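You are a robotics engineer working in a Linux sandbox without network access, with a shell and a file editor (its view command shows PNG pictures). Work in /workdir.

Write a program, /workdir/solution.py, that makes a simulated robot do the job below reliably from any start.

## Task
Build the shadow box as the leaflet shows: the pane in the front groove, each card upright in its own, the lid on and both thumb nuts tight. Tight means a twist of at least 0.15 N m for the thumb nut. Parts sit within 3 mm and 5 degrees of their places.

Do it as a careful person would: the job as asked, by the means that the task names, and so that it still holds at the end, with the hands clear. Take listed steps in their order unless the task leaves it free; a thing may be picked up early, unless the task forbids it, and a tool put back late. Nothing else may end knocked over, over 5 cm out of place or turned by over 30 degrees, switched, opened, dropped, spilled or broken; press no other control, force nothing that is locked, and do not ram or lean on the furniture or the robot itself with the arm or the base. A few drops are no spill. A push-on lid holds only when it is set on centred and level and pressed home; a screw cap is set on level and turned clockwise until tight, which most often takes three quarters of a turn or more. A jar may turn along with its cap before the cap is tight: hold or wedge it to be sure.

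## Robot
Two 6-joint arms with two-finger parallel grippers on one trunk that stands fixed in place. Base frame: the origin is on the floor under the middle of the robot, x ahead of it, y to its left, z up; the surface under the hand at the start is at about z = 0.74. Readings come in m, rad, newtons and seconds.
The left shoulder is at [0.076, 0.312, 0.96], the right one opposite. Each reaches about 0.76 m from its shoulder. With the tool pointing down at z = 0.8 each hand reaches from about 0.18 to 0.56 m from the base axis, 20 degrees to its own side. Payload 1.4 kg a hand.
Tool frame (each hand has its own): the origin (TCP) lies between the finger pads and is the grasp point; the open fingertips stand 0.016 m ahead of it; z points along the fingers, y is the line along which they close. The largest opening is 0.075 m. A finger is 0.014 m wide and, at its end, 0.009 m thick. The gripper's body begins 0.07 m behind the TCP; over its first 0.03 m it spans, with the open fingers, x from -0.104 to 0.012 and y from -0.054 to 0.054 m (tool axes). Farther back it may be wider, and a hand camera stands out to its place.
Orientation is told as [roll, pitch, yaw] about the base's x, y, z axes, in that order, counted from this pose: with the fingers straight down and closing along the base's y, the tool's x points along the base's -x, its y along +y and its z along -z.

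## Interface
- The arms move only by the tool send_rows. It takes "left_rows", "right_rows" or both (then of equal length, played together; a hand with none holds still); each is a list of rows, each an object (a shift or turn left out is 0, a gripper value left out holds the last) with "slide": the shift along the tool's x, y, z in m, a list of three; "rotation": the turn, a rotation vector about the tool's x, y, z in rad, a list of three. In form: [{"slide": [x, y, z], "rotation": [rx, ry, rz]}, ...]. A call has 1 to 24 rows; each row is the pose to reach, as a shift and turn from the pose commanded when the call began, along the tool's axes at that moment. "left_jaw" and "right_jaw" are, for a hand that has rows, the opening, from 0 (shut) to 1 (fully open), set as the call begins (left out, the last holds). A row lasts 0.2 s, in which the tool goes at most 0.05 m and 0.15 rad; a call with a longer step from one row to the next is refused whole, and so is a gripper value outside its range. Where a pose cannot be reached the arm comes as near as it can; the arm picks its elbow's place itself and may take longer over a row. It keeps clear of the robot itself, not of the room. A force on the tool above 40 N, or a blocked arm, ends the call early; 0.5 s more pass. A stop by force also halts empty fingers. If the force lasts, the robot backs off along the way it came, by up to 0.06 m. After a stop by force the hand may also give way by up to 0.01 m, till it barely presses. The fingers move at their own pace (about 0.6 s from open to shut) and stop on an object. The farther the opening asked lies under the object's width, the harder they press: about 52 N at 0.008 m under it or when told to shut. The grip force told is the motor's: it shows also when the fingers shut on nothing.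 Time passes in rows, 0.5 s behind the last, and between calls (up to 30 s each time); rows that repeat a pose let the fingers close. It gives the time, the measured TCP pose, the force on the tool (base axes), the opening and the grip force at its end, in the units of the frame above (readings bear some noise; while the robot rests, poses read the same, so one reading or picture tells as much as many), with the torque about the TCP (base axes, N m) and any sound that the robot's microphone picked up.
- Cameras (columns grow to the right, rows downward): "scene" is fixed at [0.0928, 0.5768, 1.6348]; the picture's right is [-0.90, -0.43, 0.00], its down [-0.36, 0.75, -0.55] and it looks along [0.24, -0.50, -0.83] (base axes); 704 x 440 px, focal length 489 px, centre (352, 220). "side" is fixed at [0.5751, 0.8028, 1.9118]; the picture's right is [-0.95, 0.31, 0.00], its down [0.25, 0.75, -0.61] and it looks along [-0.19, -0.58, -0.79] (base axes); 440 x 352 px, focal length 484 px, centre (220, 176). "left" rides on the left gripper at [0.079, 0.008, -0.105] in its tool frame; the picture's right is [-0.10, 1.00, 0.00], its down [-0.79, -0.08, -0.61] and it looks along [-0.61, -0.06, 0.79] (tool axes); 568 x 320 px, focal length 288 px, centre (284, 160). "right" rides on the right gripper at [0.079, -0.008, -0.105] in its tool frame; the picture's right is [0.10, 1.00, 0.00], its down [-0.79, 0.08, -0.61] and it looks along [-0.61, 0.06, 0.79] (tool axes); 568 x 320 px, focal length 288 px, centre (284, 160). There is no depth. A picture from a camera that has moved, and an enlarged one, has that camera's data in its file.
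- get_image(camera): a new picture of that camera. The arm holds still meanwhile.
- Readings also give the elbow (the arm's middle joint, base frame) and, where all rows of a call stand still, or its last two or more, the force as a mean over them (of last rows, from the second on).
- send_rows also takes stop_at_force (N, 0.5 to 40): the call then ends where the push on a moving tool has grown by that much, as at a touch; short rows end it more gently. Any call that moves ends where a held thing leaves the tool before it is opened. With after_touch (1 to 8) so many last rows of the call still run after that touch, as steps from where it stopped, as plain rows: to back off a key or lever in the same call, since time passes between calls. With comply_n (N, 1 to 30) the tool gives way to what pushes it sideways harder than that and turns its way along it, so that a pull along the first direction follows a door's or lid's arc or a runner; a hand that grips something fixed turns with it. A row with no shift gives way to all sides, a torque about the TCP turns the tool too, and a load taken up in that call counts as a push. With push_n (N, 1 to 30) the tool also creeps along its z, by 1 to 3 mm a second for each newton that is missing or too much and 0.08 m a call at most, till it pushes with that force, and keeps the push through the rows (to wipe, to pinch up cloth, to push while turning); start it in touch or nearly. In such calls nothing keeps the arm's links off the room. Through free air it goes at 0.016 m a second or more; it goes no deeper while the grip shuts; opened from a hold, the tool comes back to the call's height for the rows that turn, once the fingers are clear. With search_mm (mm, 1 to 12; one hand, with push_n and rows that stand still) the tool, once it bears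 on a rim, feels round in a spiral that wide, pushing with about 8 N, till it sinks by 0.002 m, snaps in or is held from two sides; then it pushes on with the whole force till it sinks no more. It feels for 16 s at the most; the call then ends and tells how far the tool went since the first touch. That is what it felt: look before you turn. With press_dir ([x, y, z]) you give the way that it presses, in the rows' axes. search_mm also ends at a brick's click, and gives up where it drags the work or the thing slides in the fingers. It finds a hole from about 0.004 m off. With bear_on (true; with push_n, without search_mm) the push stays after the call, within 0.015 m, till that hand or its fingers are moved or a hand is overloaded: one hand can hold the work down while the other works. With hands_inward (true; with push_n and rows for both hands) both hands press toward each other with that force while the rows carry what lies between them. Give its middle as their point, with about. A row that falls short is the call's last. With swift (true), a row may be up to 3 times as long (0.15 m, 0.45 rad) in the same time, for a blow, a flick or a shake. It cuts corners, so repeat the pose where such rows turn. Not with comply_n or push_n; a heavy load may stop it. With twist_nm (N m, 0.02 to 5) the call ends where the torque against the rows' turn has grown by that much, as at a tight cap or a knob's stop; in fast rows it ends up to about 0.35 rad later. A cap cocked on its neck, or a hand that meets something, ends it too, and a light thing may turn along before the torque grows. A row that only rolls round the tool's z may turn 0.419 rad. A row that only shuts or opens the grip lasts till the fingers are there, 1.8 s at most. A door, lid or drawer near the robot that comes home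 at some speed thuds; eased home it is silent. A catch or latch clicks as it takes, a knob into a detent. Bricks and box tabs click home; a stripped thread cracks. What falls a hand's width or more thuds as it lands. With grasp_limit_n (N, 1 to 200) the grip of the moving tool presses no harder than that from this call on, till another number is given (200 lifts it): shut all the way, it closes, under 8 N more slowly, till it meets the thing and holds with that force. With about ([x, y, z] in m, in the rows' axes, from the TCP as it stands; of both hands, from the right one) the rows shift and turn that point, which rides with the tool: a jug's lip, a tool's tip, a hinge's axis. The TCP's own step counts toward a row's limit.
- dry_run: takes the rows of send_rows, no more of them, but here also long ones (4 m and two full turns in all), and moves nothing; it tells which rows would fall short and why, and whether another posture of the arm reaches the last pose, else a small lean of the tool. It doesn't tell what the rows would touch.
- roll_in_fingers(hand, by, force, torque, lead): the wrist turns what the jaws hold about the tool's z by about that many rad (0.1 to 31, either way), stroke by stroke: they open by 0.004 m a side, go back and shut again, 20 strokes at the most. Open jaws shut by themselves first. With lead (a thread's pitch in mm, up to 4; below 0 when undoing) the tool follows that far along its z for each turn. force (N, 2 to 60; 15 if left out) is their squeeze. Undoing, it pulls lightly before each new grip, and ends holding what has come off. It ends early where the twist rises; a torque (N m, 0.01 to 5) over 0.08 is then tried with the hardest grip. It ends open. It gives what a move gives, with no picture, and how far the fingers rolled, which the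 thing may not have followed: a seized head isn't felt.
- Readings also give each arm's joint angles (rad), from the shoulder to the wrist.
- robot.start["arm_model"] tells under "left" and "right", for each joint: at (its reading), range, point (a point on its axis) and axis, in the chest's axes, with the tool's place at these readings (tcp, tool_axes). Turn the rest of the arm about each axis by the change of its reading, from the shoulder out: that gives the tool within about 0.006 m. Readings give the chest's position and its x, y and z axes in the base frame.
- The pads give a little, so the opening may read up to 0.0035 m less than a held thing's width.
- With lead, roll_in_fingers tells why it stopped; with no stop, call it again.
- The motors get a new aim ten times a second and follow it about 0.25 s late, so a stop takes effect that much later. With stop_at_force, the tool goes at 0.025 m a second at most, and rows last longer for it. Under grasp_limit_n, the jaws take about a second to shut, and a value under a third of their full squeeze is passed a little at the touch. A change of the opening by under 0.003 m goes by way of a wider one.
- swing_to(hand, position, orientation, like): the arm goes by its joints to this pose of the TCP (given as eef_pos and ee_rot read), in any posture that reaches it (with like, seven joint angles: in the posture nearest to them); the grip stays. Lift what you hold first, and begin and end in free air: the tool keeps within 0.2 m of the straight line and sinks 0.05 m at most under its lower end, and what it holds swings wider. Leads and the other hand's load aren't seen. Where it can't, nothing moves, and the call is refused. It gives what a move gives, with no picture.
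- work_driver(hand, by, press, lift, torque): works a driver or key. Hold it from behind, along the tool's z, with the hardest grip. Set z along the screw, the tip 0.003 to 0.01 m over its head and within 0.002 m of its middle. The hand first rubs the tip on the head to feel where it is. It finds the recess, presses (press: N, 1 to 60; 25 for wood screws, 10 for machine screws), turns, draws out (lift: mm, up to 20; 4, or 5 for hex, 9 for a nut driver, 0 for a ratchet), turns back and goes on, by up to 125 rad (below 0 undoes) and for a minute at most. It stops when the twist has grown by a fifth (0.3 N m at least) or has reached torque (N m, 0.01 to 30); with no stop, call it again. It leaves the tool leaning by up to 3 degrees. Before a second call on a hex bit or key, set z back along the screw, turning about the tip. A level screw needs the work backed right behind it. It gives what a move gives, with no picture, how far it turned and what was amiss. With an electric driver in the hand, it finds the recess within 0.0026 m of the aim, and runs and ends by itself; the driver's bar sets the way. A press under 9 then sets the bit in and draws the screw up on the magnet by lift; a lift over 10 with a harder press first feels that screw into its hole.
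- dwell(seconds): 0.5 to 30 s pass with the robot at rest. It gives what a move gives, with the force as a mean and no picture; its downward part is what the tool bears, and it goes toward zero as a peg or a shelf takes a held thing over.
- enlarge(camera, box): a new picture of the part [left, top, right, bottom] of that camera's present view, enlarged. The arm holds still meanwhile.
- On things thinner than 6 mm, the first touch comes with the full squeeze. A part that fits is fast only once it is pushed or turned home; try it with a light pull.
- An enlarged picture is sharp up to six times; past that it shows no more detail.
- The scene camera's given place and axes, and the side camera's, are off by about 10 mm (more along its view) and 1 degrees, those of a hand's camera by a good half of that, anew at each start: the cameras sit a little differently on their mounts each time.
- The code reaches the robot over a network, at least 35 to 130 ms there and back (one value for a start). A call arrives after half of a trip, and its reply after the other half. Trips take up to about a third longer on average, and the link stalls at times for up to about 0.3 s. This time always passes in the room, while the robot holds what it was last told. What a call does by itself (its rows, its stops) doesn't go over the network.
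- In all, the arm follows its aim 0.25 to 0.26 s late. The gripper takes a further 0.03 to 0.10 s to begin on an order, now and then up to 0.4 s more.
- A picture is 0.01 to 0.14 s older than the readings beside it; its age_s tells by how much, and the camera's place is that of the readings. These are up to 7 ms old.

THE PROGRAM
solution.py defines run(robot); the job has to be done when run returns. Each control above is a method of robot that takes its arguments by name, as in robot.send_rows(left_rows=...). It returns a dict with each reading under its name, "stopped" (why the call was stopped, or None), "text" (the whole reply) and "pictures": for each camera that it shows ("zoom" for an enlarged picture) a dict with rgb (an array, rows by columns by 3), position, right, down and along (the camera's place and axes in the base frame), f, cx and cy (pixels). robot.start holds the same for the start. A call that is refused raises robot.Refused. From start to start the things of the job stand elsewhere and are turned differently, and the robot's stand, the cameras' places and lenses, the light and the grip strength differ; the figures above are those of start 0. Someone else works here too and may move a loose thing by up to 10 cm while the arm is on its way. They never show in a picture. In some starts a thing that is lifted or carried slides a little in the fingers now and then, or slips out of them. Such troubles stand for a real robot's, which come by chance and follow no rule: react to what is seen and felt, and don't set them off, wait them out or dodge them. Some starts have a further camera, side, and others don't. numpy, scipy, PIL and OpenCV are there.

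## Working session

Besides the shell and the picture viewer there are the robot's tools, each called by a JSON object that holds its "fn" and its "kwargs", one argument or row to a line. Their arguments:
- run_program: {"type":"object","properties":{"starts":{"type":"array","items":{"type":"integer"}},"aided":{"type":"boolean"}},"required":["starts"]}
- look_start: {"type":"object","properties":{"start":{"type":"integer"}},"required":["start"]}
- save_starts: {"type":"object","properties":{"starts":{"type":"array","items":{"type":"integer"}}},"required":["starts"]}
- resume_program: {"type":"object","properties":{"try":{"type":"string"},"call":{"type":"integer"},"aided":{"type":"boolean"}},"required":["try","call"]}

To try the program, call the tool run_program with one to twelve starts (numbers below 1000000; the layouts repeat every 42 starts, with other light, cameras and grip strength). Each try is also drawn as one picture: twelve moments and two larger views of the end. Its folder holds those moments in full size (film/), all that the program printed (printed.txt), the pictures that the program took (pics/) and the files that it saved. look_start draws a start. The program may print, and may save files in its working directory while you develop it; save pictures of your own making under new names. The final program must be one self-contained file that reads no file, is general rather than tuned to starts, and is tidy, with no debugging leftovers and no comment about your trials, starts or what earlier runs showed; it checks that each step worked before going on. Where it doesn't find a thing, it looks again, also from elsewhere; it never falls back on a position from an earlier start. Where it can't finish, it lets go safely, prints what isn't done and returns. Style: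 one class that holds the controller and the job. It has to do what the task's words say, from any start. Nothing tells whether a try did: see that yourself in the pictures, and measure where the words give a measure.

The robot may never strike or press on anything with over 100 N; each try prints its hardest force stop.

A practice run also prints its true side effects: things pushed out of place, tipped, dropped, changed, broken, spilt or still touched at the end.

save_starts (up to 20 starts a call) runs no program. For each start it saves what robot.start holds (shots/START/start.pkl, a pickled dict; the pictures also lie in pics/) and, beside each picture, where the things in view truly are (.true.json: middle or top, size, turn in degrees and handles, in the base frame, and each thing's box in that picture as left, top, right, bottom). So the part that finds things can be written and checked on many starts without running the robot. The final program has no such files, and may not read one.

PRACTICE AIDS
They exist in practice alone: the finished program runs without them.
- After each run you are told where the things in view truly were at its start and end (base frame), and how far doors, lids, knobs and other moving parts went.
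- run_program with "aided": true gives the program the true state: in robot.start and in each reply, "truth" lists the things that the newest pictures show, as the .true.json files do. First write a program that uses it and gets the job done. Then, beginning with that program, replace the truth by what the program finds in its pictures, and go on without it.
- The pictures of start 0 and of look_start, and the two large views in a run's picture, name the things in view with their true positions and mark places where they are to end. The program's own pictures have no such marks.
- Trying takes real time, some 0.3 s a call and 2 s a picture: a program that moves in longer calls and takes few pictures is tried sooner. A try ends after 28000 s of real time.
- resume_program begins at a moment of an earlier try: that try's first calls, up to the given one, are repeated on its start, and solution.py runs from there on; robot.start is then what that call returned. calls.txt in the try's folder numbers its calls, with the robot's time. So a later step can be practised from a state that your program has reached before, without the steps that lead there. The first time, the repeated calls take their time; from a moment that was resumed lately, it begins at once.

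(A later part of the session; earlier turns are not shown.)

View /workdir/tmp/m0.png

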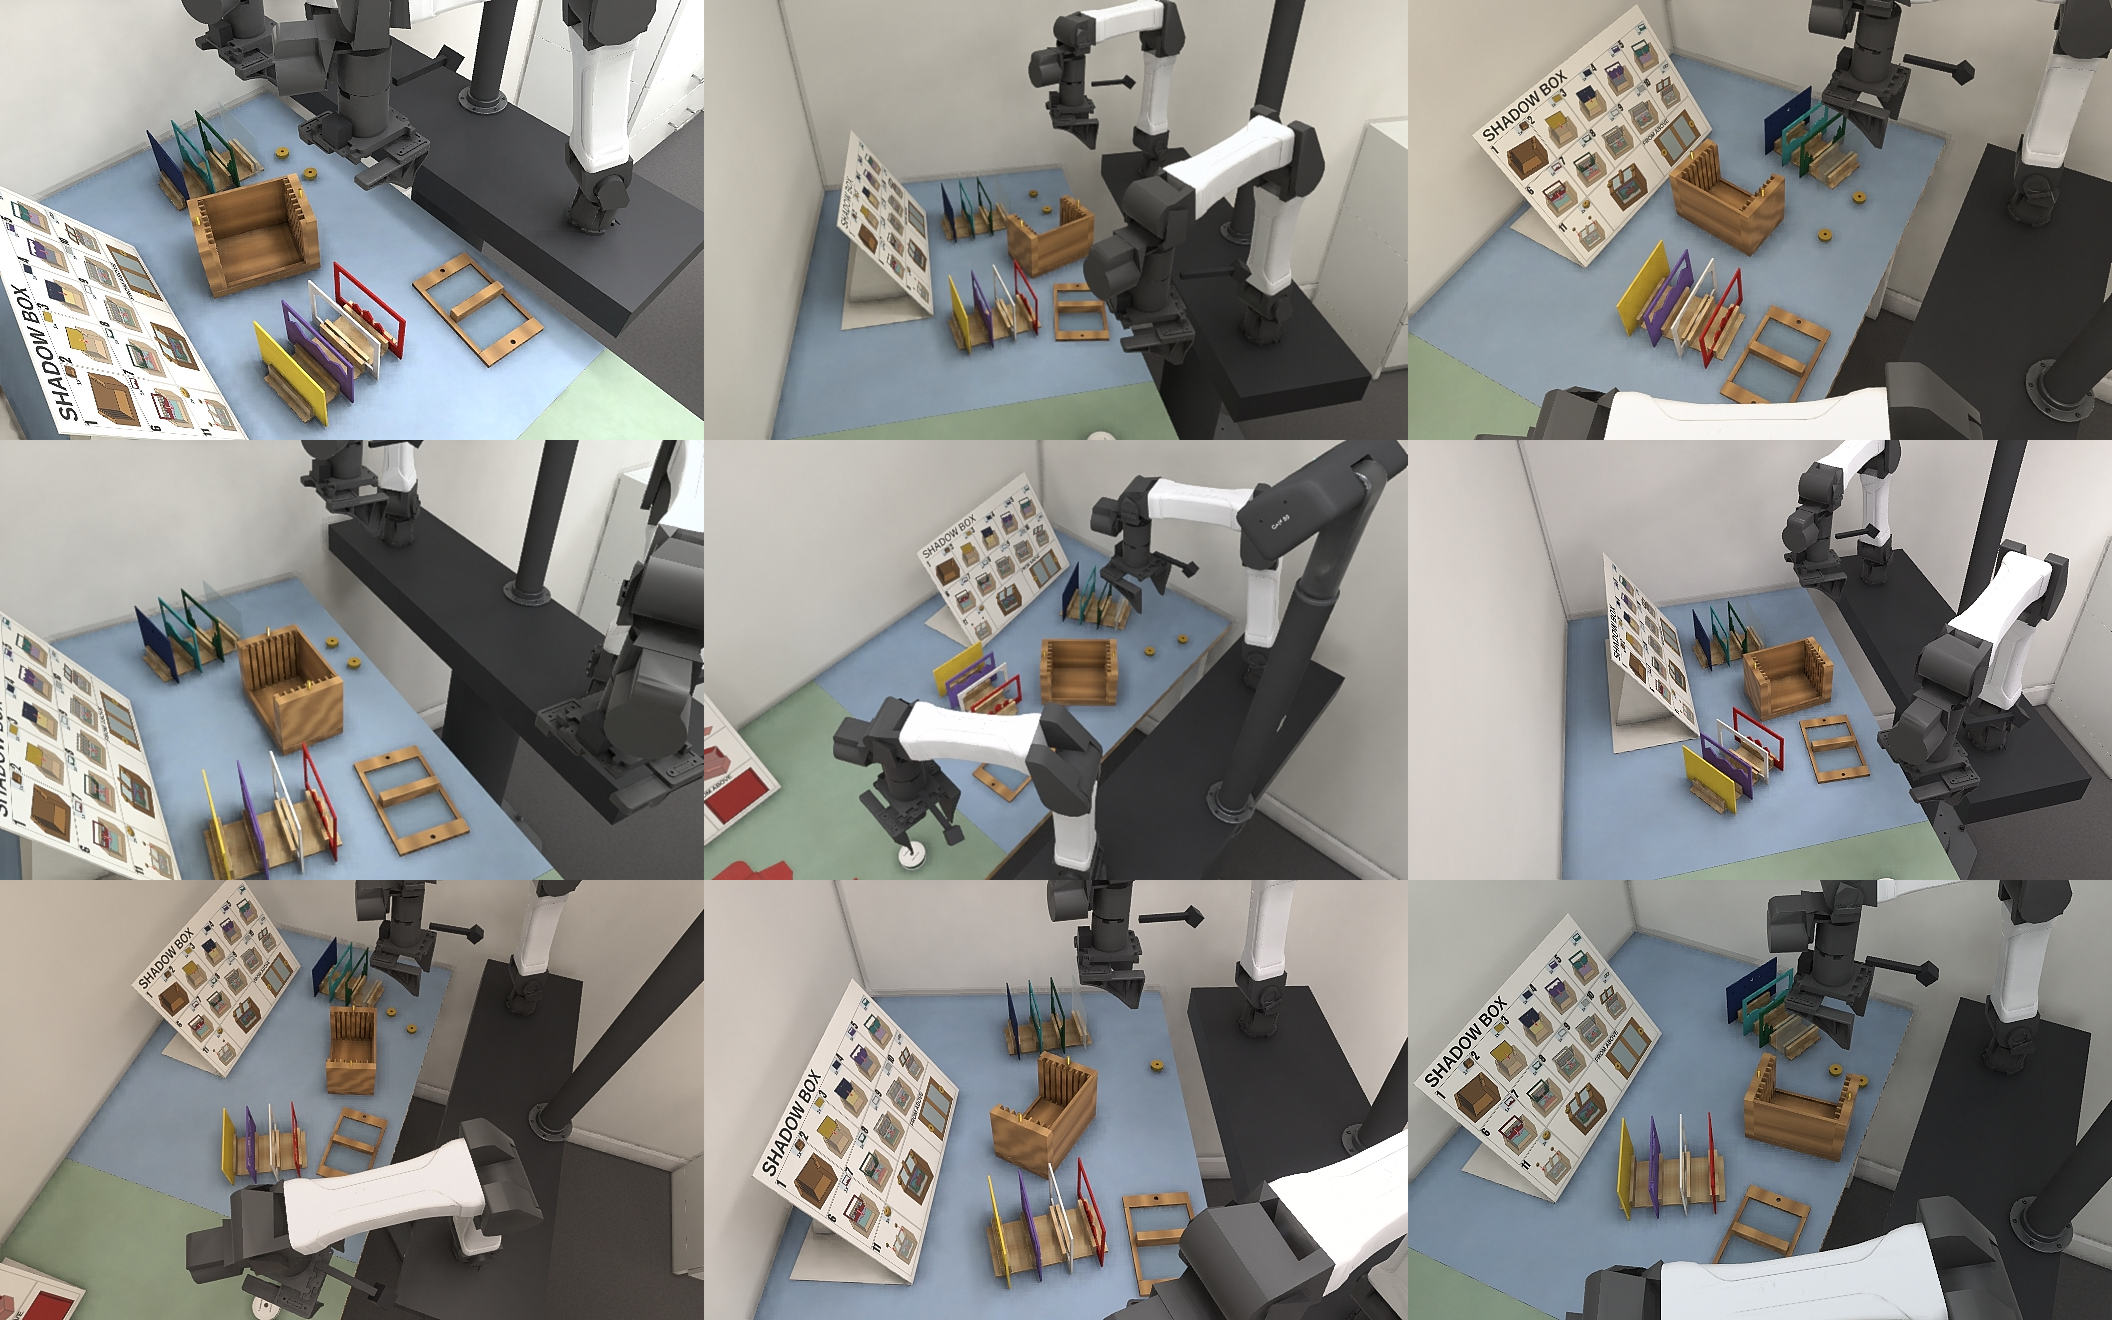

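```bash
cd /workdir; cat > tmp/sum.py <<'E'
import json,glob,sys,pickle
import numpy as np
for s in sorted(int(x.split('/')[1]) for x in glob.glob('shots/*')):
    th={}
    for f in glob.glob(f'shots/{s}/pics/*.true.json'):
        for t in json.load(open(f))['things']:
            th[(t['name'],tuple(t['centre']))]=t
    d=pickle.load(open(f'shots/{s}/start.pkl','rb'))
    g=lambda n:[ (t['centre'][0],t['centre'][1],int(t['yaw'])) for k,t in th.items() if k[0]==n]
    print(s,'side' if 'side' in d['pictures'] else '    ','box',*g('box frame'),'back',*g('backing card'),'vil',*g('village card'),'sky',*g('sky card'),'pane',*g('front pane'),'lid',*g('frame lid'),'nut',*[x[:2] for x in g('thumb nut')],'leaf',*g('shadow box leaflet'))
E
python3 tmp/sum.py | tr -d ',' 
cat > solution.py <<'E'
def run(robot):
    r=robot.enlarge(camera='scene', box=[60,0,320,270])
    for b in ([90,110,210,185],[140,60,260,135],[180,20,300,95],[110,160,230,235],[170,110,290,185],[210,70,330,145],[140,195,260,270]):
        r=robot.enlarge(camera='scene', box=b)
E
```

```text
0 side box (0.474 0.015 128) back (0.549 0.225 -87) vil (0.405 0.217 -87) sky (0.507 -0.229 -91) pane (0.363 -0.227 -91) lid (0.288 0.184 -95) nut (0.337 -0.088) (0.305 -0.281) leaf
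1 side box (0.434 -0.051 159) back (0.536 0.18 -87) vil (0.392 0.173 -87) sky (0.462 -0.282 -94) pane (0.318 -0.272 -94) lid (0.236 0.252 -97) nut (0.248 -0.152) (0.252 -0.235) leaf (0.699 -0.012 -95)
2 side box (0.364 -0.155 22) back (0.599 0.075 -79) vil (0.457 0.049 -79) sky (0.6 -0.314 -81) pane (0.457 -0.336 -81) lid (0.34 0.058 -100) nut (0.336 -0.347) (0.358 -0.438) leaf
3 side box (0.556 -0.142 -8) back (0.584 0.093 -86) vil (0.44 0.083 -86) sky (0.55 -0.384 -106) pane (0.412 -0.344 -106) lid (0.339 0.089 -91) nut (0.372 -0.177) (0.35 -0.292) leaf
4 side box (0.442 -0.026 91) back (0.643 0.191 -97) vil (0.5 0.209 -97) sky (0.611 -0.256 -78) pane (0.47 -0.285 -78) lid (0.359 0.229 -97) nut (0.283 -0.085) (0.291 -0.163) leaf
5 side box (0.413 -0.094 -140) back (0.641 0.083 -96) vil (0.498 0.097 -96) sky (0.617 -0.3 -67) pane (0.484 -0.356 -67) lid (0.382 0.156 93) nut (0.347 -0.298) (0.307 -0.389) leaf
6 side box (0.373 -0.029 -172) back (0.6 0.219 -55) vil (0.482 0.136 -55) sky (0.544 -0.23 -82) pane (0.402 -0.25 -82) lid (0.318 0.153 -93) nut (0.284 -0.171) (0.338 -0.199) leaf
7 side box (0.414 -0.076 107) back (0.582 0.249 -64) vil (0.452 0.187 -64) sky (0.577 -0.323 -96) pane (0.434 -0.308 -96) lid (0.337 0.138 -90) nut (0.3 -0.231) (0.367 -0.268) leaf
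8 side box (0.464 -0.136 59) back (0.535 0.103 -77) vil (0.395 0.07 -77) sky (0.535 -0.411 -79) pane (0.393 -0.437 -79) lid (0.275 0.093 -86) nut (0.238 -0.314) (0.409 -0.297) leaf
9 side box (0.363 -0.102 6) back (0.586 0.132 -62) vil (0.459 0.064 -62) sky (0.569 -0.349 -113) pane (0.436 -0.293 -113) lid (0.339 0.139 91) nut (0.344 -0.25) (0.289 -0.243) leaf
10 side box (0.434 -0.131 -179) back (0.603 0.121 -73) vil (0.465 0.078 -73) sky (0.572 -0.36 -84) pane (0.429 -0.376 -84) lid (0.332 0.157 -90) nut (0.459 -0.249) (0.278 -0.353) leaf
11 side box (0.472 0.048 174) back (0.578 0.239 -94) vil (0.434 0.249 -94) sky (0.525 -0.153 -64) pane (0.395 -0.215 -64) lid (0.285 0.159 -83) nut (0.311 -0.069) (0.246 -0.256) leaf
12 side box (0.318 -0.064 -8) back (0.493 0.078 -115) vil (0.362 0.138 -115) sky (0.461 -0.265 -92) pane (0.317 -0.261 -92) lid (0.239 0.22 -91) nut (0.182 -0.187) (0.255 -0.252) leaf
13 side box (0.381 -0.111 -9) back (0.512 0.167 -78) vil (0.371 0.136 -78) sky (0.5 -0.364 -101) pane (0.359 -0.337 -101) lid (0.232 0.092 -96) nut (0.25 -0.146) (0.225 -0.343) leaf
14 side box (0.307 -0.12 -174) back (0.488 0.187 -64) vil (0.358 0.125 -64) sky (0.465 -0.285 -75) pane (0.326 -0.321 -75) lid (0.239 0.156 -88) nut (0.188 -0.315) (0.24 -0.353) leaf (0.696 -0.175 -95)
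15 side box (0.441 -0.037 -5) back (0.585 0.189 -83) vil (0.442 0.171 -83) sky (0.611 -0.292 -118) pane (0.484 -0.225 -118) lid (0.338 0.205 -93) nut (0.292 -0.17) (0.37 -0.315) leaf
16 side box (0.294 -0.062 164) back (0.527 0.154 -126) vil (0.41 0.238 -126) sky (0.468 -0.337 -119) pane (0.342 -0.267 -119) lid (0.278 0.138 -98) nut (0.231 -0.211) (0.21 -0.331) leaf (0.697 -0.145 -97)
17 side box (0.315 -0.081 -15) back (0.547 0.147 -112) vil (0.413 0.201 -112) sky (0.54 -0.268 -97) pane (0.397 -0.25 -97) lid (0.259 0.195 -66) nut (0.26 -0.188) (0.23 -0.326) leaf (0.72 -0.057 -91)
18 side box (0.301 -0.09 14) back (0.501 0.097 -93) vil (0.357 0.105 -93) sky (0.49 -0.324 -108) pane (0.353 -0.279 -108) lid (0.262 0.153 -88) nut (0.238 -0.235) (0.226 -0.334) leaf
19 side box (0.326 -0.064 90) back (0.598 0.128 -97) vil (0.455 0.145 -97) sky (0.585 -0.267 -99) pane (0.443 -0.244 -99) lid (0.32 0.207 -95) nut (0.349 -0.209) (0.329 -0.299) leaf
```

{"fn": "run_program", "kwargs": {
  "starts": [3],
  "aided": true
}}

```text
start 3: the program ran to its end; ended at 1 s after 8 calls; force stops 0; side effects: none; picture: runs/003_start3/film.png
truly, at the start (base frame, m): box frame middle [0.556, -0.142, 0.808], turned -8.0 degrees; front pane middle [0.412, -0.344, 0.796], turned -106.0 degrees; snow card middle [0.488, 0.087, 0.796], turned -86.0 degrees; fir card middle [0.458, -0.357, 0.796], turned -106.0 degrees; village card middle [0.44, 0.083, 0.796], turned -86.0 degrees; hill card middle [0.504, -0.371, 0.796], turned -106.0 degrees; mountain card middle [0.536, 0.09, 0.796], turned -86.0 degrees; sky card middle [0.55, -0.384, 0.796], turned -106.0 degrees; backing card middle [0.584, 0.093, 0.796], turned -86.0 degrees; frame lid middle [0.339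, 0.089, 0.753], turned -91.0 degrees; thumb nut middle [0.372, -0.177, 0.747], turned 91.0 degrees; thumb nut middle [0.35, -0.292, 0.747], turned 100.0 degrees; ribbon reel middle [0.385, 0.455, 0.749], turned -80.0 degrees; red mailer right inner wall middle [0.393, 0.585, 0.741], turned to -0.0 degrees (shut 90.0, open 0.0); card holder middle [0.481, -0.364, 0.754], turned -106.0 degrees; red mailer right wall top middle [0.393, 0.615, 0.741], turned to -0.0 degrees (shut 90.0, open 0.0)
truly, at the end (base frame, m): box frame middle [0.556, -0.142, 0.808], turned -8.0 degrees; front pane middle [0.412, -0.344, 0.796], turned -106.0 degrees; snow card middle [0.488, 0.087, 0.796], turned -86.0 degrees; fir card middle [0.458, -0.357, 0.796], turned -106.0 degrees; village card middle [0.44, 0.083, 0.796], turned -86.0 degrees; hill card middle [0.504, -0.371, 0.796], turned -106.0 degrees; mountain card middle [0.536, 0.09, 0.796], turned -86.0 degrees; sky card middle [0.55, -0.384, 0.796], turned -106.0 degrees; backing card middle [0.584, 0.093, 0.796], turned -86.0 degrees; frame lid middle [0.339, 0.089, 0.753], turned -91.0 degrees; thumb nut middle [0.372, -0.177, 0.747], turned 91.0 degrees; thumb nut middle [0.35, -0.292, 0.747], turned 100.0 degrees; ribbon reel middle [0.385, 0.455, 0.749], turned -80.0 degrees; red mailer right inner wall middle [0.393, 0.585, 0.741], turned to -0.0 degrees (shut 90.0, open 0.0); card holder middle [0.481, -0.364, 0.754], turned -106.0 degrees; red mailer right wall top middle [0.393, 0.615, 0.741], turned to -0.0 degrees (shut 90.0, open 0.0)
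truly, parts that move: red mailer right inner wall turns from 90 (shut) to 0 (open) degrees: -0 at the start, -0 to -0 on the way, -0 at the end; red mailer right wall top turns from 90 (shut) to 0 (open) degrees: -0 at the start, -0 to -0 on the way, -0 at the end
```

```bash
cd /workdir; cat > tmp/rect.py <<'E'
import json,cv2,numpy as np
d='runs/003_start3/pics/'
c0=json.load(open(d+'000_scene.json'))
# leaflet corners in scene picture (start 3)
src=np.float32([[64,133],[229,5],[305,116],[181,266]])
W,H=1680,1200
Hm=cv2.getPerspectiveTransform(src,np.float32([[0,0],[W,0],[W,H],[0,H]]))
out=np.zeros((H,W,3),np.uint8)
for i in range(1,9):
    c=json.load(open(d+f'00{i}_zoom.json')); im=cv2.imread(d+f'00{i}_zoom.png')
    k=c0['f']/c['f']
    A=np.array([[k,0,c0['cx']-k*c['cx']],[0,k,c0['cy']-k*c['cy']],[0,0,1]])
    w=cv2.warpPerspective(im,Hm@A,(W,H),flags=cv2.INTER_CUBIC); m=cv2.warpPerspective(np.full(im.shape[:2],255,np.uint8),Hm@A,(W,H))
    m=cv2.erode(m,np.ones((7,7)))>250
    out[m]=w[m]
cv2.imwrite('tmp/leaf.png',out)
E
python3 tmp/rect.py
```

```text
(no output)
```

View /workdir/tmp/leaf.png

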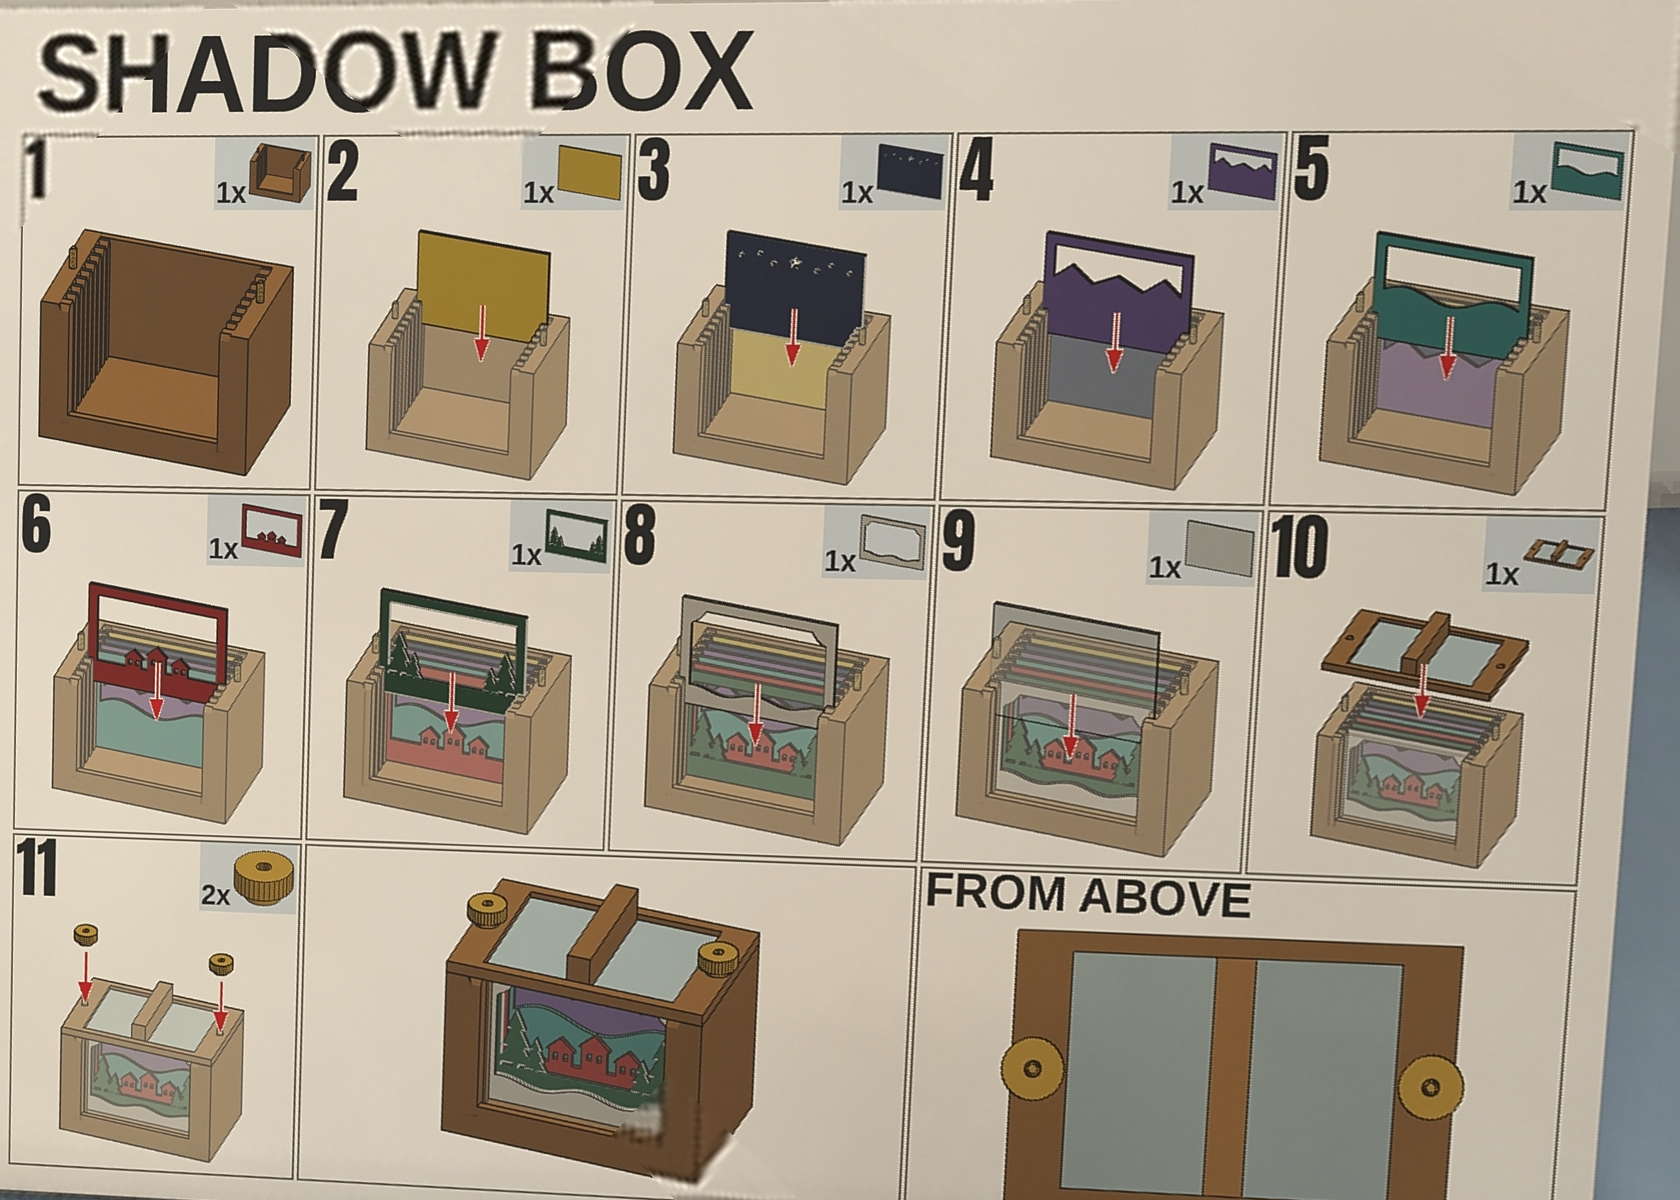

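```bash
cd /workdir; cat > tmp/kin0.py <<'E'
import pickle,numpy as np
from scipy.spatial.transform import Rotation as Rot
np.set_printoptions(precision=4,suppress=True,linewidth=160)
for s in (0,1,5):
  d=pickle.load(open(f'shots/{s}/start.pkl','rb'))
  for h in ('left','right'):
    m=d['arm_model'][h]
    P=np.array(m['point']);A=np.array(m['axis']);q=np.array(m['at']);tcp=np.array(m['tcp']);R=np.array(m['tool_axes']).T
    # bring to q=0
    for i in range(7):
        if i==2: continue
        Q=Rot.from_rotvec(-q[i]*A[i]/np.linalg.norm(A[i])).as_matrix()
        P[i+1:]=(P[i+1:]-P[i])@Q.T+P[i]; A[i+1:]=A[i+1:]@Q.T; tcp=Q@(tcp-P[i])+P[i]; R=Q@R
    print(s,h); print(np.c_[P,A]); print(tcp,R.T.ravel())
E
python3 tmp/kin0.py
```

```text
0 left
[[ 0.06    0.3    -0.0409  0.      0.     -1.    ]
 [ 0.08    0.3    -0.     -0.      1.      0.    ]
 [ 0.08    0.3    -0.      0.      0.      0.    ]
 [ 0.08    0.2999  0.264  -0.      1.      0.    ]
 [ 0.02    0.2999  0.5091 -0.      1.      0.    ]
 [-0.0195  0.3     0.5831 -1.     -0.      0.0001]
 [ 0.0199  0.2647  0.583   0.      1.     -0.0001]]
[0.0639 0.1337 0.583 ] [ 1.     -0.0001 -0.0001  0.0001  0.0001  1.     -0.     -1.      0.0001]
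0 right
[[ 0.06   -0.3    -0.0409  0.      0.      1.    ]
 [ 0.08   -0.3     0.     -0.      1.      0.    ]
 [ 0.08   -0.3     0.      0.      0.      0.    ]
 [ 0.08   -0.3     0.264  -0.      1.      0.    ]
 [ 0.02   -0.2999  0.509  -0.      1.      0.    ]
 [-0.0195 -0.3     0.583   1.      0.      0.0001]
 [ 0.0201 -0.2647  0.583  -0.      1.     -0.0001]]
[ 0.064  -0.1337  0.583 ] [ 1.      0.      0.0001  0.0001 -0.0001 -1.     -0.      1.     -0.0001]
1 left
[[ 0.06    0.3    -0.0409  0.      0.     -1.    ]
 [ 0.08    0.3     0.      0.0001  1.      0.    ]
 [ 0.08    0.3     0.      0.      0.      0.    ]
 [ 0.08    0.3     0.264   0.0001  1.      0.    ]
 [ 0.02    0.3     0.509   0.0001  1.     -0.    ]
 [-0.0194  0.3001  0.583  -1.      0.0001  0.0001]
 [ 0.02    0.2647  0.583   0.0001  1.     -0.    ]]
[0.064  0.1337 0.583 ] [ 1.     -0.0001 -0.0002  0.0003 -0.      1.     -0.0001 -1.      0.    ]
1 right
[[ 0.06   -0.3    -0.0409  0.      0.      1.    ]
 [ 0.08   -0.3    -0.     -0.0001  1.      0.    ]
 [ 0.08   -0.3    -0.      0.      0.      0.    ]
 [ 0.08   -0.2999  0.264  -0.0001  1.      0.    ]
 [ 0.02   -0.3     0.509  -0.0001  1.      0.    ]
 [-0.0195 -0.3     0.583   1.      0.0001  0.0001]
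 [ 0.02   -0.2647  0.5829 -0.0001  1.     -0.    ]]
[ 0.0639 -0.1336  0.583 ] [ 1.      0.0001  0.      0.     -0.     -1.     -0.0001  1.     -0.    ]
5 left
[[ 0.06    0.3    -0.0409  0.      0.     -1.    ]
 [ 0.0799  0.3     0.     -0.0001  1.      0.    ]
 [ 0.0799  0.3     0.      0.      0.      0.    ]
 [ 0.08    0.3     0.264  -0.0001  1.     -0.    ]
 [ 0.0201  0.3     0.509  -0.0001  1.     -0.    ]
 [-0.0195  0.3     0.583  -1.0001 -0.0001 -0.0002]
 [ 0.0201  0.2647  0.583  -0.0001  1.      0.    ]]
[0.064  0.1338 0.583 ] [ 1.      0.      0.0001 -0.0001 -0.      1.      0.0001 -1.     -0.    ]
5 right
[[ 0.06   -0.3    -0.0409  0.      0.      1.    ]
 [ 0.08   -0.3     0.      0.0001  1.      0.    ]
 [ 0.08   -0.3     0.      0.      0.      0.    ]
 [ 0.08   -0.2999  0.264   0.0001  1.      0.    ]
 [ 0.0201 -0.3     0.5091  0.0001  1.     -0.    ]
 [-0.0194 -0.3     0.5831  1.     -0.0001  0.    ]
 [ 0.0201 -0.2647  0.5831  0.0002  1.      0.0001]]
[ 0.0641 -0.1337  0.5831] [ 1.     -0.0002 -0.     -0.      0.     -1.      0.0002  1.      0.0001]
```

```bash
cd /workdir; cat > tmp/kin.py <<'E'
import numpy as np
LO=np.array([-2.583,-1.536,0.035,-1.536,0.035,-2.059]);HI=np.array([3.019,2.059,3.054,1.536,3.107,2.059])
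def Rx(a): c,s=np.cos(a),np.sin(a); return np.array([[1,0,0],[0,c,-s],[0,s,c]])
def Ry(a): c,s=np.cos(a),np.sin(a); return np.array([[c,0,s],[0,1,0],[-s,0,c]])
def Rz(a): c,s=np.cos(a),np.sin(a); return np.array([[c,-s,0],[s,c,0],[0,0,1]])
L1=0.264;L2=np.hypot(0.06,0.245);B2=np.arctan2(0.06,0.245);L3=0.074
OFF=np.array([0.044,0,0.1663])
def fk(h,q):
    sg=-1 if h=='left' else 1
    Z=Rz(sg*q[0]);p=np.array([0.06,-sg*0.3,0.96])+Z@[0.02,0,0]
    p=p+Z@Ry(q[1])@[0,0,L1]+Z@Ry(q[1]+q[2])@[-0.06,0,0.245]
    A=Z@Ry(q[1]+q[2]+q[3]);p=p+A@[0,0,L3]
    R=A@Rx(sg*(q[4]-np.pi/2))@Rz(-q[5])
    return p+R@OFF,R
def ik(h,p,R):
    """returns q, margin (rad; reach shortfall counted 10 rad/m)"""
    sg=-1 if h=='left' else 1
    W=p-R@OFF-np.array([0.06,-sg*0.3,0.96])
    psi=np.arctan2(W[1],W[0]);M=Rz(-psi)@R;t=M[:,2]
    th=np.arctan2(t[0],t[2])%(2*np.pi)
    a=np.arcsin(np.clip(-t[1],-1,1))
    N=Rx(-a)@Ry(-th)@M;q6=-np.arctan2(N[1,0],N[0,0])
    r=np.hypot(W[0],W[1])-0.02-L3*np.sin(th);z=W[2]-L3*np.cos(th)
    d=np.hypot(r,z);c=(d*d-L1*L1-L2*L2)/(2*L1*L2)
    e=np.arccos(np.clip(c,-1,1))
    q2=np.arctan2(r,z)-np.arctan2(L2*np.sin(e),L1+L2*np.cos(e))
    q=np.array([sg*psi,q2,e+B2,th-q2-e-B2,np.pi/2+sg*a,q6])
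    return q,min((q-LO).min(),(HI-q).min(),(L1+L2-d)*10)
if __name__=='__main__':
    p,R=fk('left',[-0.66375,0.06859,1.67831,1.38963,1.57848,-0.65729]);print(p,R,ik('left',p,R))
    p,R=fk('right',[0.71419,0.19722,1.43466,1.505,1.56591,0.71122]);print(p,R,ik('right',p,R))
E
python3 tmp/kin.py
cat > tmp/reach.py <<'E'
import sys;sys.path.insert(0,'tmp')
from kin import *
import json,glob
names=['backing card','sky card','mountain card','hill card','village card','fir card','snow card','front pane']
D0=np.diag([-1.,1,-1])
def grasp(c,yaw,s,phi,z,al=0):
    R=Rz(yaw)@D0@Rx(al)@Ry(phi)
    return np.array([c[0]+s*np.cos(yaw),c[1]+s*np.sin(yaw),z]),R
for st in range(20):
    th={}
    for f in glob.glob(f'shots/{st}/pics/*.true.json'):
        for t in json.load(open(f))['things']: th[t['name']]=t
    b=th['box frame'];by=np.radians(b['yaw']);row=[]
    for i,n in enumerate(names):
        c=th[n];cy=np.radians(c['yaw']);h='left' if i%2==0 else 'right'
        g=np.array(b['centre'][:2])+np.array([-np.sin(by),np.cos(by)])*(0.042-0.012*i)
        best=-9;bp=-9;bq=-9;bo=-9
        for s in (-0.05,0,0.05):
            for phi in np.radians([-40,-30,-20,-10,0,10,20,30,40]):
                pk=max(min(ik(h,*grasp(c['centre'],cy+f,s,phi,z))[1] for z in (0.84,0.87)) for f in (0,np.pi))
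                pl=max(min(ik(h,*grasp(g,by+f,s,phi,z))[1] for z in (0.875,0.965)) for f in (0,np.pi))
                o='left' if h=='right' else 'right'
                bo=max(bo,max(min(ik(o,*grasp(g,by+f,s,phi,z))[1] for z in (0.875,0.965)) for f in (0,np.pi)))
                best=max(best,min(pk,pl));bp=max(bp,pk);bq=max(bq,pl)
        row.append('%3d/%3d/%3d/%3d'%(best*57,bp*57,bq*57,bo*57))
    print('%2d'%st,' | '.join(row))
E
python3 tmp/reach.py
```

```text
[0.24445643 0.48001915 0.99926672] [[-9.99978752e-01 -6.47598196e-03 -7.46018260e-04]
 [-6.48255311e-03  9.99936931e-01  9.17114268e-03]
 [ 6.86579055e-04  9.17578392e-03 -9.99957666e-01]] (array([-0.66375,  0.06859,  1.67831,  1.38963,  1.57848, -0.65729]), np.float64(0.14637000000000078))
[ 0.29570011 -0.13261988  1.02322152] [[-1.44862081e-01 -9.89451791e-01  3.60380108e-04]
 [-9.89428767e-01  1.44861179e-01  6.77897742e-03]
 [-6.75967644e-03  6.25446332e-04 -9.99976958e-01]] (array([0.71419, 0.19722, 1.43466, 1.505  , 1.56591, 0.71122]), np.float64(0.030999999999999917))
 0  19/ 25/ 59/ -6 | -14/ 30/-14/ 58 |  30/ 34/ 58/-14 | -14/ 38/-14/ 57 |  33/ 44/ 56/-20 | -26/ 41/-26/ 55 |  33/ 42/ 55/-32 | -39/ 45/-39/ 54
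 1  27/ 27/ 50/ 42 |  32/ 34/ 40/ 51 |  36/ 41/ 52/ 38 |  32/ 37/ 36/ 53 |  43/ 50/ 54/ 35 |  30/ 40/ 31/ 55 |  41/ 48/ 56/ 29 |  19/ 43/ 27/ 57
 2  -2/  8/  5/ 47 |  -5/  0/ 47/ -3 |  -6/ 33/ -6/ 47 |  20/ 26/ 47/-12 | -18/ 56/-18/ 47 |  34/ 34/ 47/-25 | -31/ 51/-31/ 47 |  41/ 41/ 47/-38
 3  -6/ 14/ -6/ 45 |   9/ 16/ 48/-10 | -14/ 31/-14/ 50 |  21/ 29/ 51/-18 | -21/ 54/-21/ 52 |  24/ 34/ 53/-20 | -19/ 45/-19/ 54 |  25/ 38/ 55/-18
 4 -39/-39/ 41/ 39 | -11/-11/ 37/ 39 | -12/-12/ 37/ 35 |  11/ 14/ 32/ 34 |  18/ 26/ 32/ 30 |  22/ 30/ 28/ 30 |   5/ 13/ 26/ 23 |  18/ 36/ 21/ 20
 5 -42/-38/-42/ 57 |   3/ 11/ 58/-36 | -29/-10/-29/ 58 |  30/ 30/ 59/-23 | -17/ 32/-17/ 59 |  45/ 45/ 59/-13 | -13/ 15/-13/ 60 |  53/ 53/ 60/ -9
 6  26/ 43/ 26/ 56 |  12/ 13/ 55/ 29 |  31/ 56/ 31/ 54 |  23/ 24/ 53/ 34 |  36/ 65/ 36/ 52 |  29/ 31/ 51/ 38 |  40/ 60/ 40/ 50 |  29/ 35/ 49/ 41
 7  35/ 35/ 55/ 26 |   2/  2/ 25/ 54 |  47/ 49/ 53/ 23 |  21/ 21/ 24/ 52 |  51/ 57/ 51/ 24 |  22/ 30/ 22/ 50 |  48/ 56/ 48/ 20 |  18/ 35/ 18/ 46
 8 -11/ 45/-11/ 53 |  37/ 37/ 52/-17 | -24/ 54/-24/ 51 |  48/ 48/ 50/-30 | -37/ 60/-37/ 49 |  47/ 52/ 47/-43 | -50/ 58/-50/ 46 |  45/ 53/ 45/-56
 9  28/ 43/ 30/ 54 |  18/ 24/ 55/ 28 |  26/ 57/ 26/ 56 |  38/ 38/ 54/ 21 |  18/ 65/ 18/ 53 |  46/ 46/ 51/ 16 |   8/ 62/ 16/ 50 |  48/ 50/ 48/ 17
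10   2/ 17/  2/ 58 |   9/ 16/ 58/  2 |   1/ 42/  1/ 57 |  32/ 32/ 56/  2 |   7/ 59/  7/ 56 |  40/ 40/ 56/ 13 |  19/ 54/ 19/ 55 |  46/ 46/ 54/ 24
11  -3/ -2/ 50/ 39 |  15/ 23/ 37/ 51 |  18/ 20/ 52/ 33 |  18/ 31/ 28/ 53 |  28/ 35/ 54/ 23 |  17/ 37/ 17/ 55 |  27/ 29/ 56/ 12 |   6/ 42/  6/ 56
12  14/ 15/ 47/ 41 |  33/ 35/ 43/ 46 |  25/ 26/ 44/ 44 |  35/ 37/ 45/ 43 |  26/ 37/ 41/ 46 |  37/ 41/ 47/ 39 |  26/ 32/ 37/ 48 |  39/ 43/ 47/ 35
13  41/ 45/ 43/ 47 |  24/ 25/ 49/ 42 |  40/ 53/ 40/ 50 |  31/ 32/ 51/ 38 |  36/ 56/ 36/ 52 |  32/ 37/ 53/ 30 |  25/ 54/ 25/ 53 |  33/ 40/ 51/ 20
14   6/ 57/ 12/ 45 |  37/ 40/ 45/ 17 |   9/ 59/ 18/ 45 |  42/ 42/ 44/ 17 |  18/ 56/ 19/ 44 |  43/ 47/ 43/ 21 |  26/ 59/ 26/ 45 |  41/ 46/ 47/ 28
15   7/ 14/ 49/ 40 |  17/ 17/ 42/ 48 |  32/ 32/ 47/ 43 |  40/ 40/ 45/ 45 |  38/ 51/ 44/ 46 |  48/ 51/ 48/ 42 |  35/ 45/ 40/ 49 |  50/ 56/ 50/ 36
16  29/ 29/ 42/ 41 |  40/ 50/ 40/ 43 |  43/ 43/ 45/ 39 |  38/ 51/ 38/ 46 |  47/ 51/ 47/ 37 |  36/ 54/ 36/ 49 |  50/ 50/ 50/ 35 |  34/ 50/ 34/ 51
17   5/  7/ 49/ 38 |  26/ 27/ 40/ 48 |  23/ 24/ 47/ 41 |  35/ 35/ 42/ 46 |  31/ 37/ 44/ 43 |  40/ 40/ 44/ 43 |  30/ 32/ 41/ 44 |  42/ 44/ 44/ 39
18  25/ 34/ 25/ 49 |  39/ 39/ 47/ 23 |  21/ 46/ 21/ 46 |  44/ 44/ 44/ 19 |  16/ 52/ 19/ 45 |  45/ 47/ 45/ 19 |  11/ 51/ 17/ 46 |  46/ 47/ 46/ 14
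19 -19/-13/ 53/ 48 |   3/ 10/ 49/ 52 |   7/ 13/ 51/ 48 |  29/ 29/ 47/ 49 |  39/ 39/ 48/ 46 |  39/ 39/ 45/ 47 |  30/ 30/ 45/ 44 |  43/ 45/ 43/ 44
```

```bash
cd /workdir; sed -i 's/@Rz(-q\[5\])/@Rz(sg*q[5])/; s/q6=-np.arctan2(N\[1,0\],N\[0,0\])/q6=sg*np.arctan2(N[1,0],N[0,0])/' tmp/kin.py; python3 tmp/kin.py
sed '/^if __name__/,$d' tmp/kin.py > tmp/base.py
cat >> tmp/base.py <<'E'
import pickle
from scipy.spatial.transform import Rotation as Rot
np.set_printoptions(precision=4,suppress=True,linewidth=170)
D0=np.diag([-1.,1,-1])
def rv(R): return Rot.from_matrix(R).as_rotvec()
def ex(v): return Rot.from_rotvec(v).as_matrix()
class Ctl:
    def __init__(s,robot):
        s.robot=robot; s.r=robot.start; s.log=[]; s.n=0
        s.cmd={h:s.pose(h) for h in ('left','right')}
        s.truth={}
        s.note(robot.start,'start')
    def note(s,r,tag):
        for t in r.get('truth',[]) if not isinstance(r.get('truth'),dict) else r['truth']['things']:
            s.truth[t['name']]=t
        if r.get('pictures'): s.n+=len(r['pictures']) if tag!='start' else 0
        e={k:v for k,v in r.items() if k!='pictures'}; e['tag']=tag; e['cmd']=dict(s.cmd); e['pics']={c:{k:v for k,v in p.items() if k!='rgb'} for c,p in r.get('pictures',{}).items()}
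        s.log.append(e)
    def save(s): pickle.dump(s.log,open('log.pkl','wb'))
    def q(s,h): return np.delete(np.array(s.r[h+'_joint angles']),2)
    def pose(s,h):
        return np.array(s.r[h+'_eef_pos']),Rot.from_euler('xyz',s.r[h+'_ee_rot']).as_matrix()@D0
    def rows(s,h,poses,jaw=None,**kw):
        for i in range(0,len(poses),24):
            p0,R0=s.cmd[h]
            a={h+'_rows':[{'slide':(R0.T@(p-p0)).tolist(),'rotation':rv(R0.T@R).tolist()} for p,R in poses[i:i+24]]}
            if jaw is not None: a[h+'_jaw']=jaw
            s.r=s.robot.send_rows(**a,**kw); s.cmd[h]=poses[i:i+24][-1]; s.note(s.r,'rows')
            if s.r['stopped']:
                print('STOP',s.r['stopped']); s.cmd[h]=s.pose(h); break
        return s.r
    def line(s,h,p,R,step=0.03,astep=0.1,hold=0,**kw):
        p0,R0=s.cmd[h]; w=rv(R0.T@R); p=np.array(p,float)
        n=int(max(np.linalg.norm(p-p0)/step,np.linalg.norm(w)/astep))+1
        return s.rows(h,[(p0+(p-p0)*k/n,R0@ex(w*k/n)) for k in range(1,n+1)]+[(p,R)]*hold,**kw)
    def joint(s,h,p,R,**kw):
        q0=ik(h,*s.cmd[h])[0]; q1,m=ik(h,np.array(p,float),R)
        if m<0: print('unreachable',m)
        n=1
        while True:
            P=[s.cmd[h]]+[fk(h,q0+(q1-q0)*k/n) for k in range(1,n+1)]
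            if all(np.linalg.norm(a[0]-b[0])<0.04 and np.linalg.norm(rv(a[1].T@b[1]))<0.13 for a,b in zip(P,P[1:])): break
            n+=1
        return s.rows(h,P[1:],**kw)
    def show(s,h,tag=''):
        p,R=s.pose(h); pc,Rc=s.cmd[h]
        print(tag,h,'t',s.r['t'],'p',p,'dp mm',np.round((p-pc)*1e3,1),'dr deg',np.round(np.degrees(rv(R@Rc.T)),2),'dq',np.round(np.degrees(s.q(h)-ik(h,pc,Rc)[0]),2),'F',s.r[h+'_ft_force'],'T',s.r[h+'_wrist_torque'],'w',s.r[h+'_grip_width'],s.r[h+'_finger_force'])
    def pic(s,c,box=None):
        r=s.robot.get_image(camera=c) if box is None else s.robot.enlarge(camera=c,box=box)
        s.note(r,'pic'); return list(r['pictures'].values())[0]
E
cat tmp/base.py > solution.py; cat >> solution.py <<'E'
def run(robot):
    c=Ctl(robot)
    print(type(robot.start['truth']))
    h='left'
    r=c.line(h,[0.25,0.35,1.0],D0); c.show(h); print(r['text']); print(r.keys(), list(r['pictures']))
    c.line('right',[0.25,-0.35,1.0],D0); c.show('right')
    c.joint(h,[0.36,0.05,1.0],Rz(-0.3)@D0); c.show(h); c.pic(h)
    for k in range(3):
        r=robot.dwell(seconds=1); c.r=r; c.show(h,'dwell')
    p,R=c.cmd[h]
    for ax in range(3):
        for d in [1,2,3,4,6,4,3,2,1,0,-2,-4,0]:
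            c.line(h,p+np.eye(3)[ax]*d*1e-3,R); c.show(h,f'ax{ax} {d}')
    c.joint(h,[0.40,0.05,0.97],Rz(np.radians(-52))@D0); c.show(h); c.pic(h)
    c.line(h,[0.40,0.05,0.97],Rz(np.radians(-52))@D0,jaw=0); c.show(h); c.pic(h)
    c.pic('scene')
    c.save()
E
```

```text
[0.24445643 0.48001915 0.99926672] [[-9.99978752e-01 -6.47598196e-03 -7.46018260e-04]
 [-6.48255311e-03  9.99936931e-01  9.17114268e-03]
 [ 6.86579055e-04  9.17578392e-03 -9.99957666e-01]] (array([-0.66375,  0.06859,  1.67831,  1.38963,  1.57848, -0.65729]), np.float64(0.14637000000000078))
[ 0.25807424 -0.08921614  1.02350219] [[-9.99995487e-01 -2.98273073e-03  3.60380108e-04]
 [-2.98021939e-03  9.99972582e-01  6.77897742e-03]
 [-3.80590091e-04  6.77787281e-03 -9.99976958e-01]] (array([0.71419, 0.19722, 1.43466, 1.505  , 1.56591, 0.71122]), np.float64(0.030999999999999917))
```

{"fn": "run_program", "kwargs": {
  "starts": [0],
  "aided": true
}}

```text
start 0: the program ran to its end; ended at 48 s after 51 calls; force stops 0; side effects: none; picture: runs/004_start0/film.png
truly, at the start (base frame, m): box frame middle [0.474, 0.015, 0.808], turned 128.0 degrees; front pane middle [0.363, -0.227, 0.796], turned -91.0 degrees; snow card middle [0.453, 0.22, 0.796], turned -87.0 degrees; fir card middle [0.411, -0.227, 0.796], turned -91.0 degrees; village card middle [0.405, 0.217, 0.796], turned -87.0 degrees; hill card middle [0.459, -0.228, 0.796], turned -91.0 degrees; mountain card middle [0.501, 0.222, 0.796], turned -87.0 degrees; sky card middle [0.507, -0.229, 0.796], turned -91.0 degrees; backing card middle [0.549, 0.225, 0.796], turned -87.0 degrees; frame lid middle [0.288, 0.184, 0.753], turned -95.0 degrees; thumb nut middle [0.337, -0.088, 0.747], turned 95.0 degrees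; thumb nut middle [0.305, -0.281, 0.747], turned -4.0 degrees; ribbon reel middle [0.335, 0.555, 0.749], turned -80.0 degrees; red mailer right inner wall middle [0.343, 0.685, 0.741], turned to -0.0 degrees (shut 90.0, open 0.0); card holder middle [0.435, -0.228, 0.754], turned -91.0 degrees; red mailer right wall top middle [0.343, 0.715, 0.741], turned to -0.0 degrees (shut 90.0, open 0.0)
truly, at the end (base frame, m): box frame middle [0.474, 0.015, 0.808], turned 128.0 degrees; front pane middle [0.363, -0.227, 0.796], turned -91.0 degrees; snow card middle [0.453, 0.22, 0.796], turned -87.0 degrees; fir card middle [0.411, -0.227, 0.796], turned -91.0 degrees; village card middle [0.405, 0.217, 0.796], turned -87.0 degrees; hill card middle [0.459, -0.228, 0.796], turned -91.0 degrees; mountain card middle [0.501, 0.222, 0.796], turned -87.0 degrees; sky card middle [0.507, -0.229, 0.796], turned -91.0 degrees; backing card middle [0.549, 0.225, 0.796], turned -87.0 degrees; frame lid middle [0.288, 0.184, 0.753], turned -95.0 degrees; thumb nut middle [0.337, -0.088, 0.747], turned 95.0 degrees; thumb nut middle [0.305, -0.281, 0.747], turned -4.0 degrees; card holder middle [0.477, 0.221, 0.754], turned -87.0 degrees; card holder middle [0.435, -0.228, 0.754], turned -91.0 degrees; shadow box leaflet middle [0.703, 0.027, 0.873], turned -85.0 degrees; ribbon reel middle [0.335, 0.555, 0.749], turned -80.0 degrees
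truly, parts that move: red mailer right inner wall turns from 90 (shut) to 0 (open) degrees: -0 at the start, -0 to -0 on the way, -0 at the end; red mailer right wall top turns from 90 (shut) to 0 (open) degrees: -0 at the start, -0 to -0 on the way, -0 at the end
g [-0.26 -0.35  7.68] dq [-21.34 -21.76  29.44  -8.06  -0.1  -13.78] F [-1.4, -0.1, -0.1] T [-0.04, -0.03, 0.04] w 0.075 0.1
ax2 4 left t 36.9 p [0.3583 0.2079 1.0209] dp mm [ -1.7 157.9  16.9] dr deg [-0.26 -0.35  7.68] dq [-21.34 -21.91  29.95  -8.41  -0.1  -13.78] F [-0.7, -0.5, -0.7] T [-0.03, 0.02, 0.01] w 0.075 0.0
ax2 6 left t 37.7 p [0.3583 0.2079 1.021 ] dp mm [ -1.7 157.9  15. ] dr deg [-0.26 -0.35  7.68] dq [-21.34 -22.23  30.99  -9.13  -0.1  -13.78] F [-0.6, -0.4, 0.2] T [0.0, 0.02, 0.02] w 0.075 0.1
ax2 4 left t 38.6 p [0.3579 0.2081 1.0194] dp mm [ -2.1 158.1  15.4] dr deg [-0.14 -0.09  7.68] dq [-21.34 -21.91  30.35  -8.47  -0.1  -13.78] F [2.2, -0.2, 1.0] T [0.01, 0.02, 0.05] w 0.075 0.0
ax2 3 left t 39.4 p [0.3578 0.2081 1.0194] dp mm [ -2.2 158.1  16.4] dr deg [-0.14 -0.09  7.68] dq [-21.34 -21.76  29.84  -8.12  -0.1  -13.78] F [1.9, -1.2, 1.1] T [0.0, -0.01, -0.01] w 0.075 0.0
ax2 2 left t 40.3 p [0.3574 0.2079 1.018 ] dp mm [ -2.6 157.9  16. ] dr deg [-0.14 -0.08  7.56] dq [-21.34 -21.73  29.81  -8.11  -0.1  -13.78] F [1.8, -1.0, 0.9] T [-0.02, 0.04, 0.02] w 0.075 0.0
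ax2 1 left t 41.1 p [0.3576 0.2081 1.0169] dp mm [ -2.4 158.1  15.9] dr deg [-0.15 -0.14  7.68] dq [-21.34 -21.59  29.55  -8.06  -0.1  -13.78] F [1.8, -0.3, 0.8] T [0.0, 0.01, 0.01] w 0.075 0.1
ax2 0 left t 42.0 p [0.3572 0.2079 1.0157] dp mm [ -2.8 157.9  15.7] dr deg [-0.14 -0.08  7.56] dq [-21.34 -21.56  29.48  -8.    -0.1  -13.67] F [3.0, 0.5, 2.1] T [0.0, 0.01, 0.03] w 0.075 0.2
ax2 -2 left t 42.8 p [0.3567 0.2079 1.0134] dp mm [ -3.3 157.9  15.4] dr deg [-0.11  0.03  7.56] dq [-21.34 -21.47  29.23  -7.85  -0.1  -13.67] F [3.0, 0.1, 0.8] T [-0.02, -0.01, -0.01] w 0.075 0.1
ax2 -4 left t 43.7 p [0.3572 0.2083 1.0117] dp mm [ -2.8 158.3  15.7] dr deg [-0.11  0.03  7.68] dq [-21.34 -21.22  28.85  -7.6   -0.1  -13.78] F [1.8, -1.0, 2.1] T [0.0, 0.03, -0.01] w 0.075 0.1
ax2 0 left t 44.6 p [0.3585 0.2079 1.016 ] dp mm [ -1.5 157.9  16. ] dr deg [-0.34 -0.45  7.68] dq [-21.46 -21.68  29.48  -8.23  -0.1  -13.78] F [-3.9, 1.2, -1.7] T [-0.03, -0.04, 0.06] w 0.075 0.0
unreachable -0.150223183081591
 left t 46.3 p [0.3954 0.2145 0.9868] dp mm [ -4.6 164.5  16.8] dr deg [-0.22 -0.35  7.83] dq [-20.2  -26.8   40.71 -14.34   0.01 -12.38] F [-1.7, 1.3, -0.4] T [0.04, 0.03, 0.03] w 0.075 0.2
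 left t 47.7 p [0.3969 0.2143 0.9867] dp mm [ -3.1 164.3  16.7] dr deg [-0.15 -0.44  7.71] dq [-20.32 -26.52  40.3  -14.34   0.01 -12.61] F [-1.6, 1.1, -0.7] T [0.02, -0.04, 0.03] w 0.0003 37.3
```

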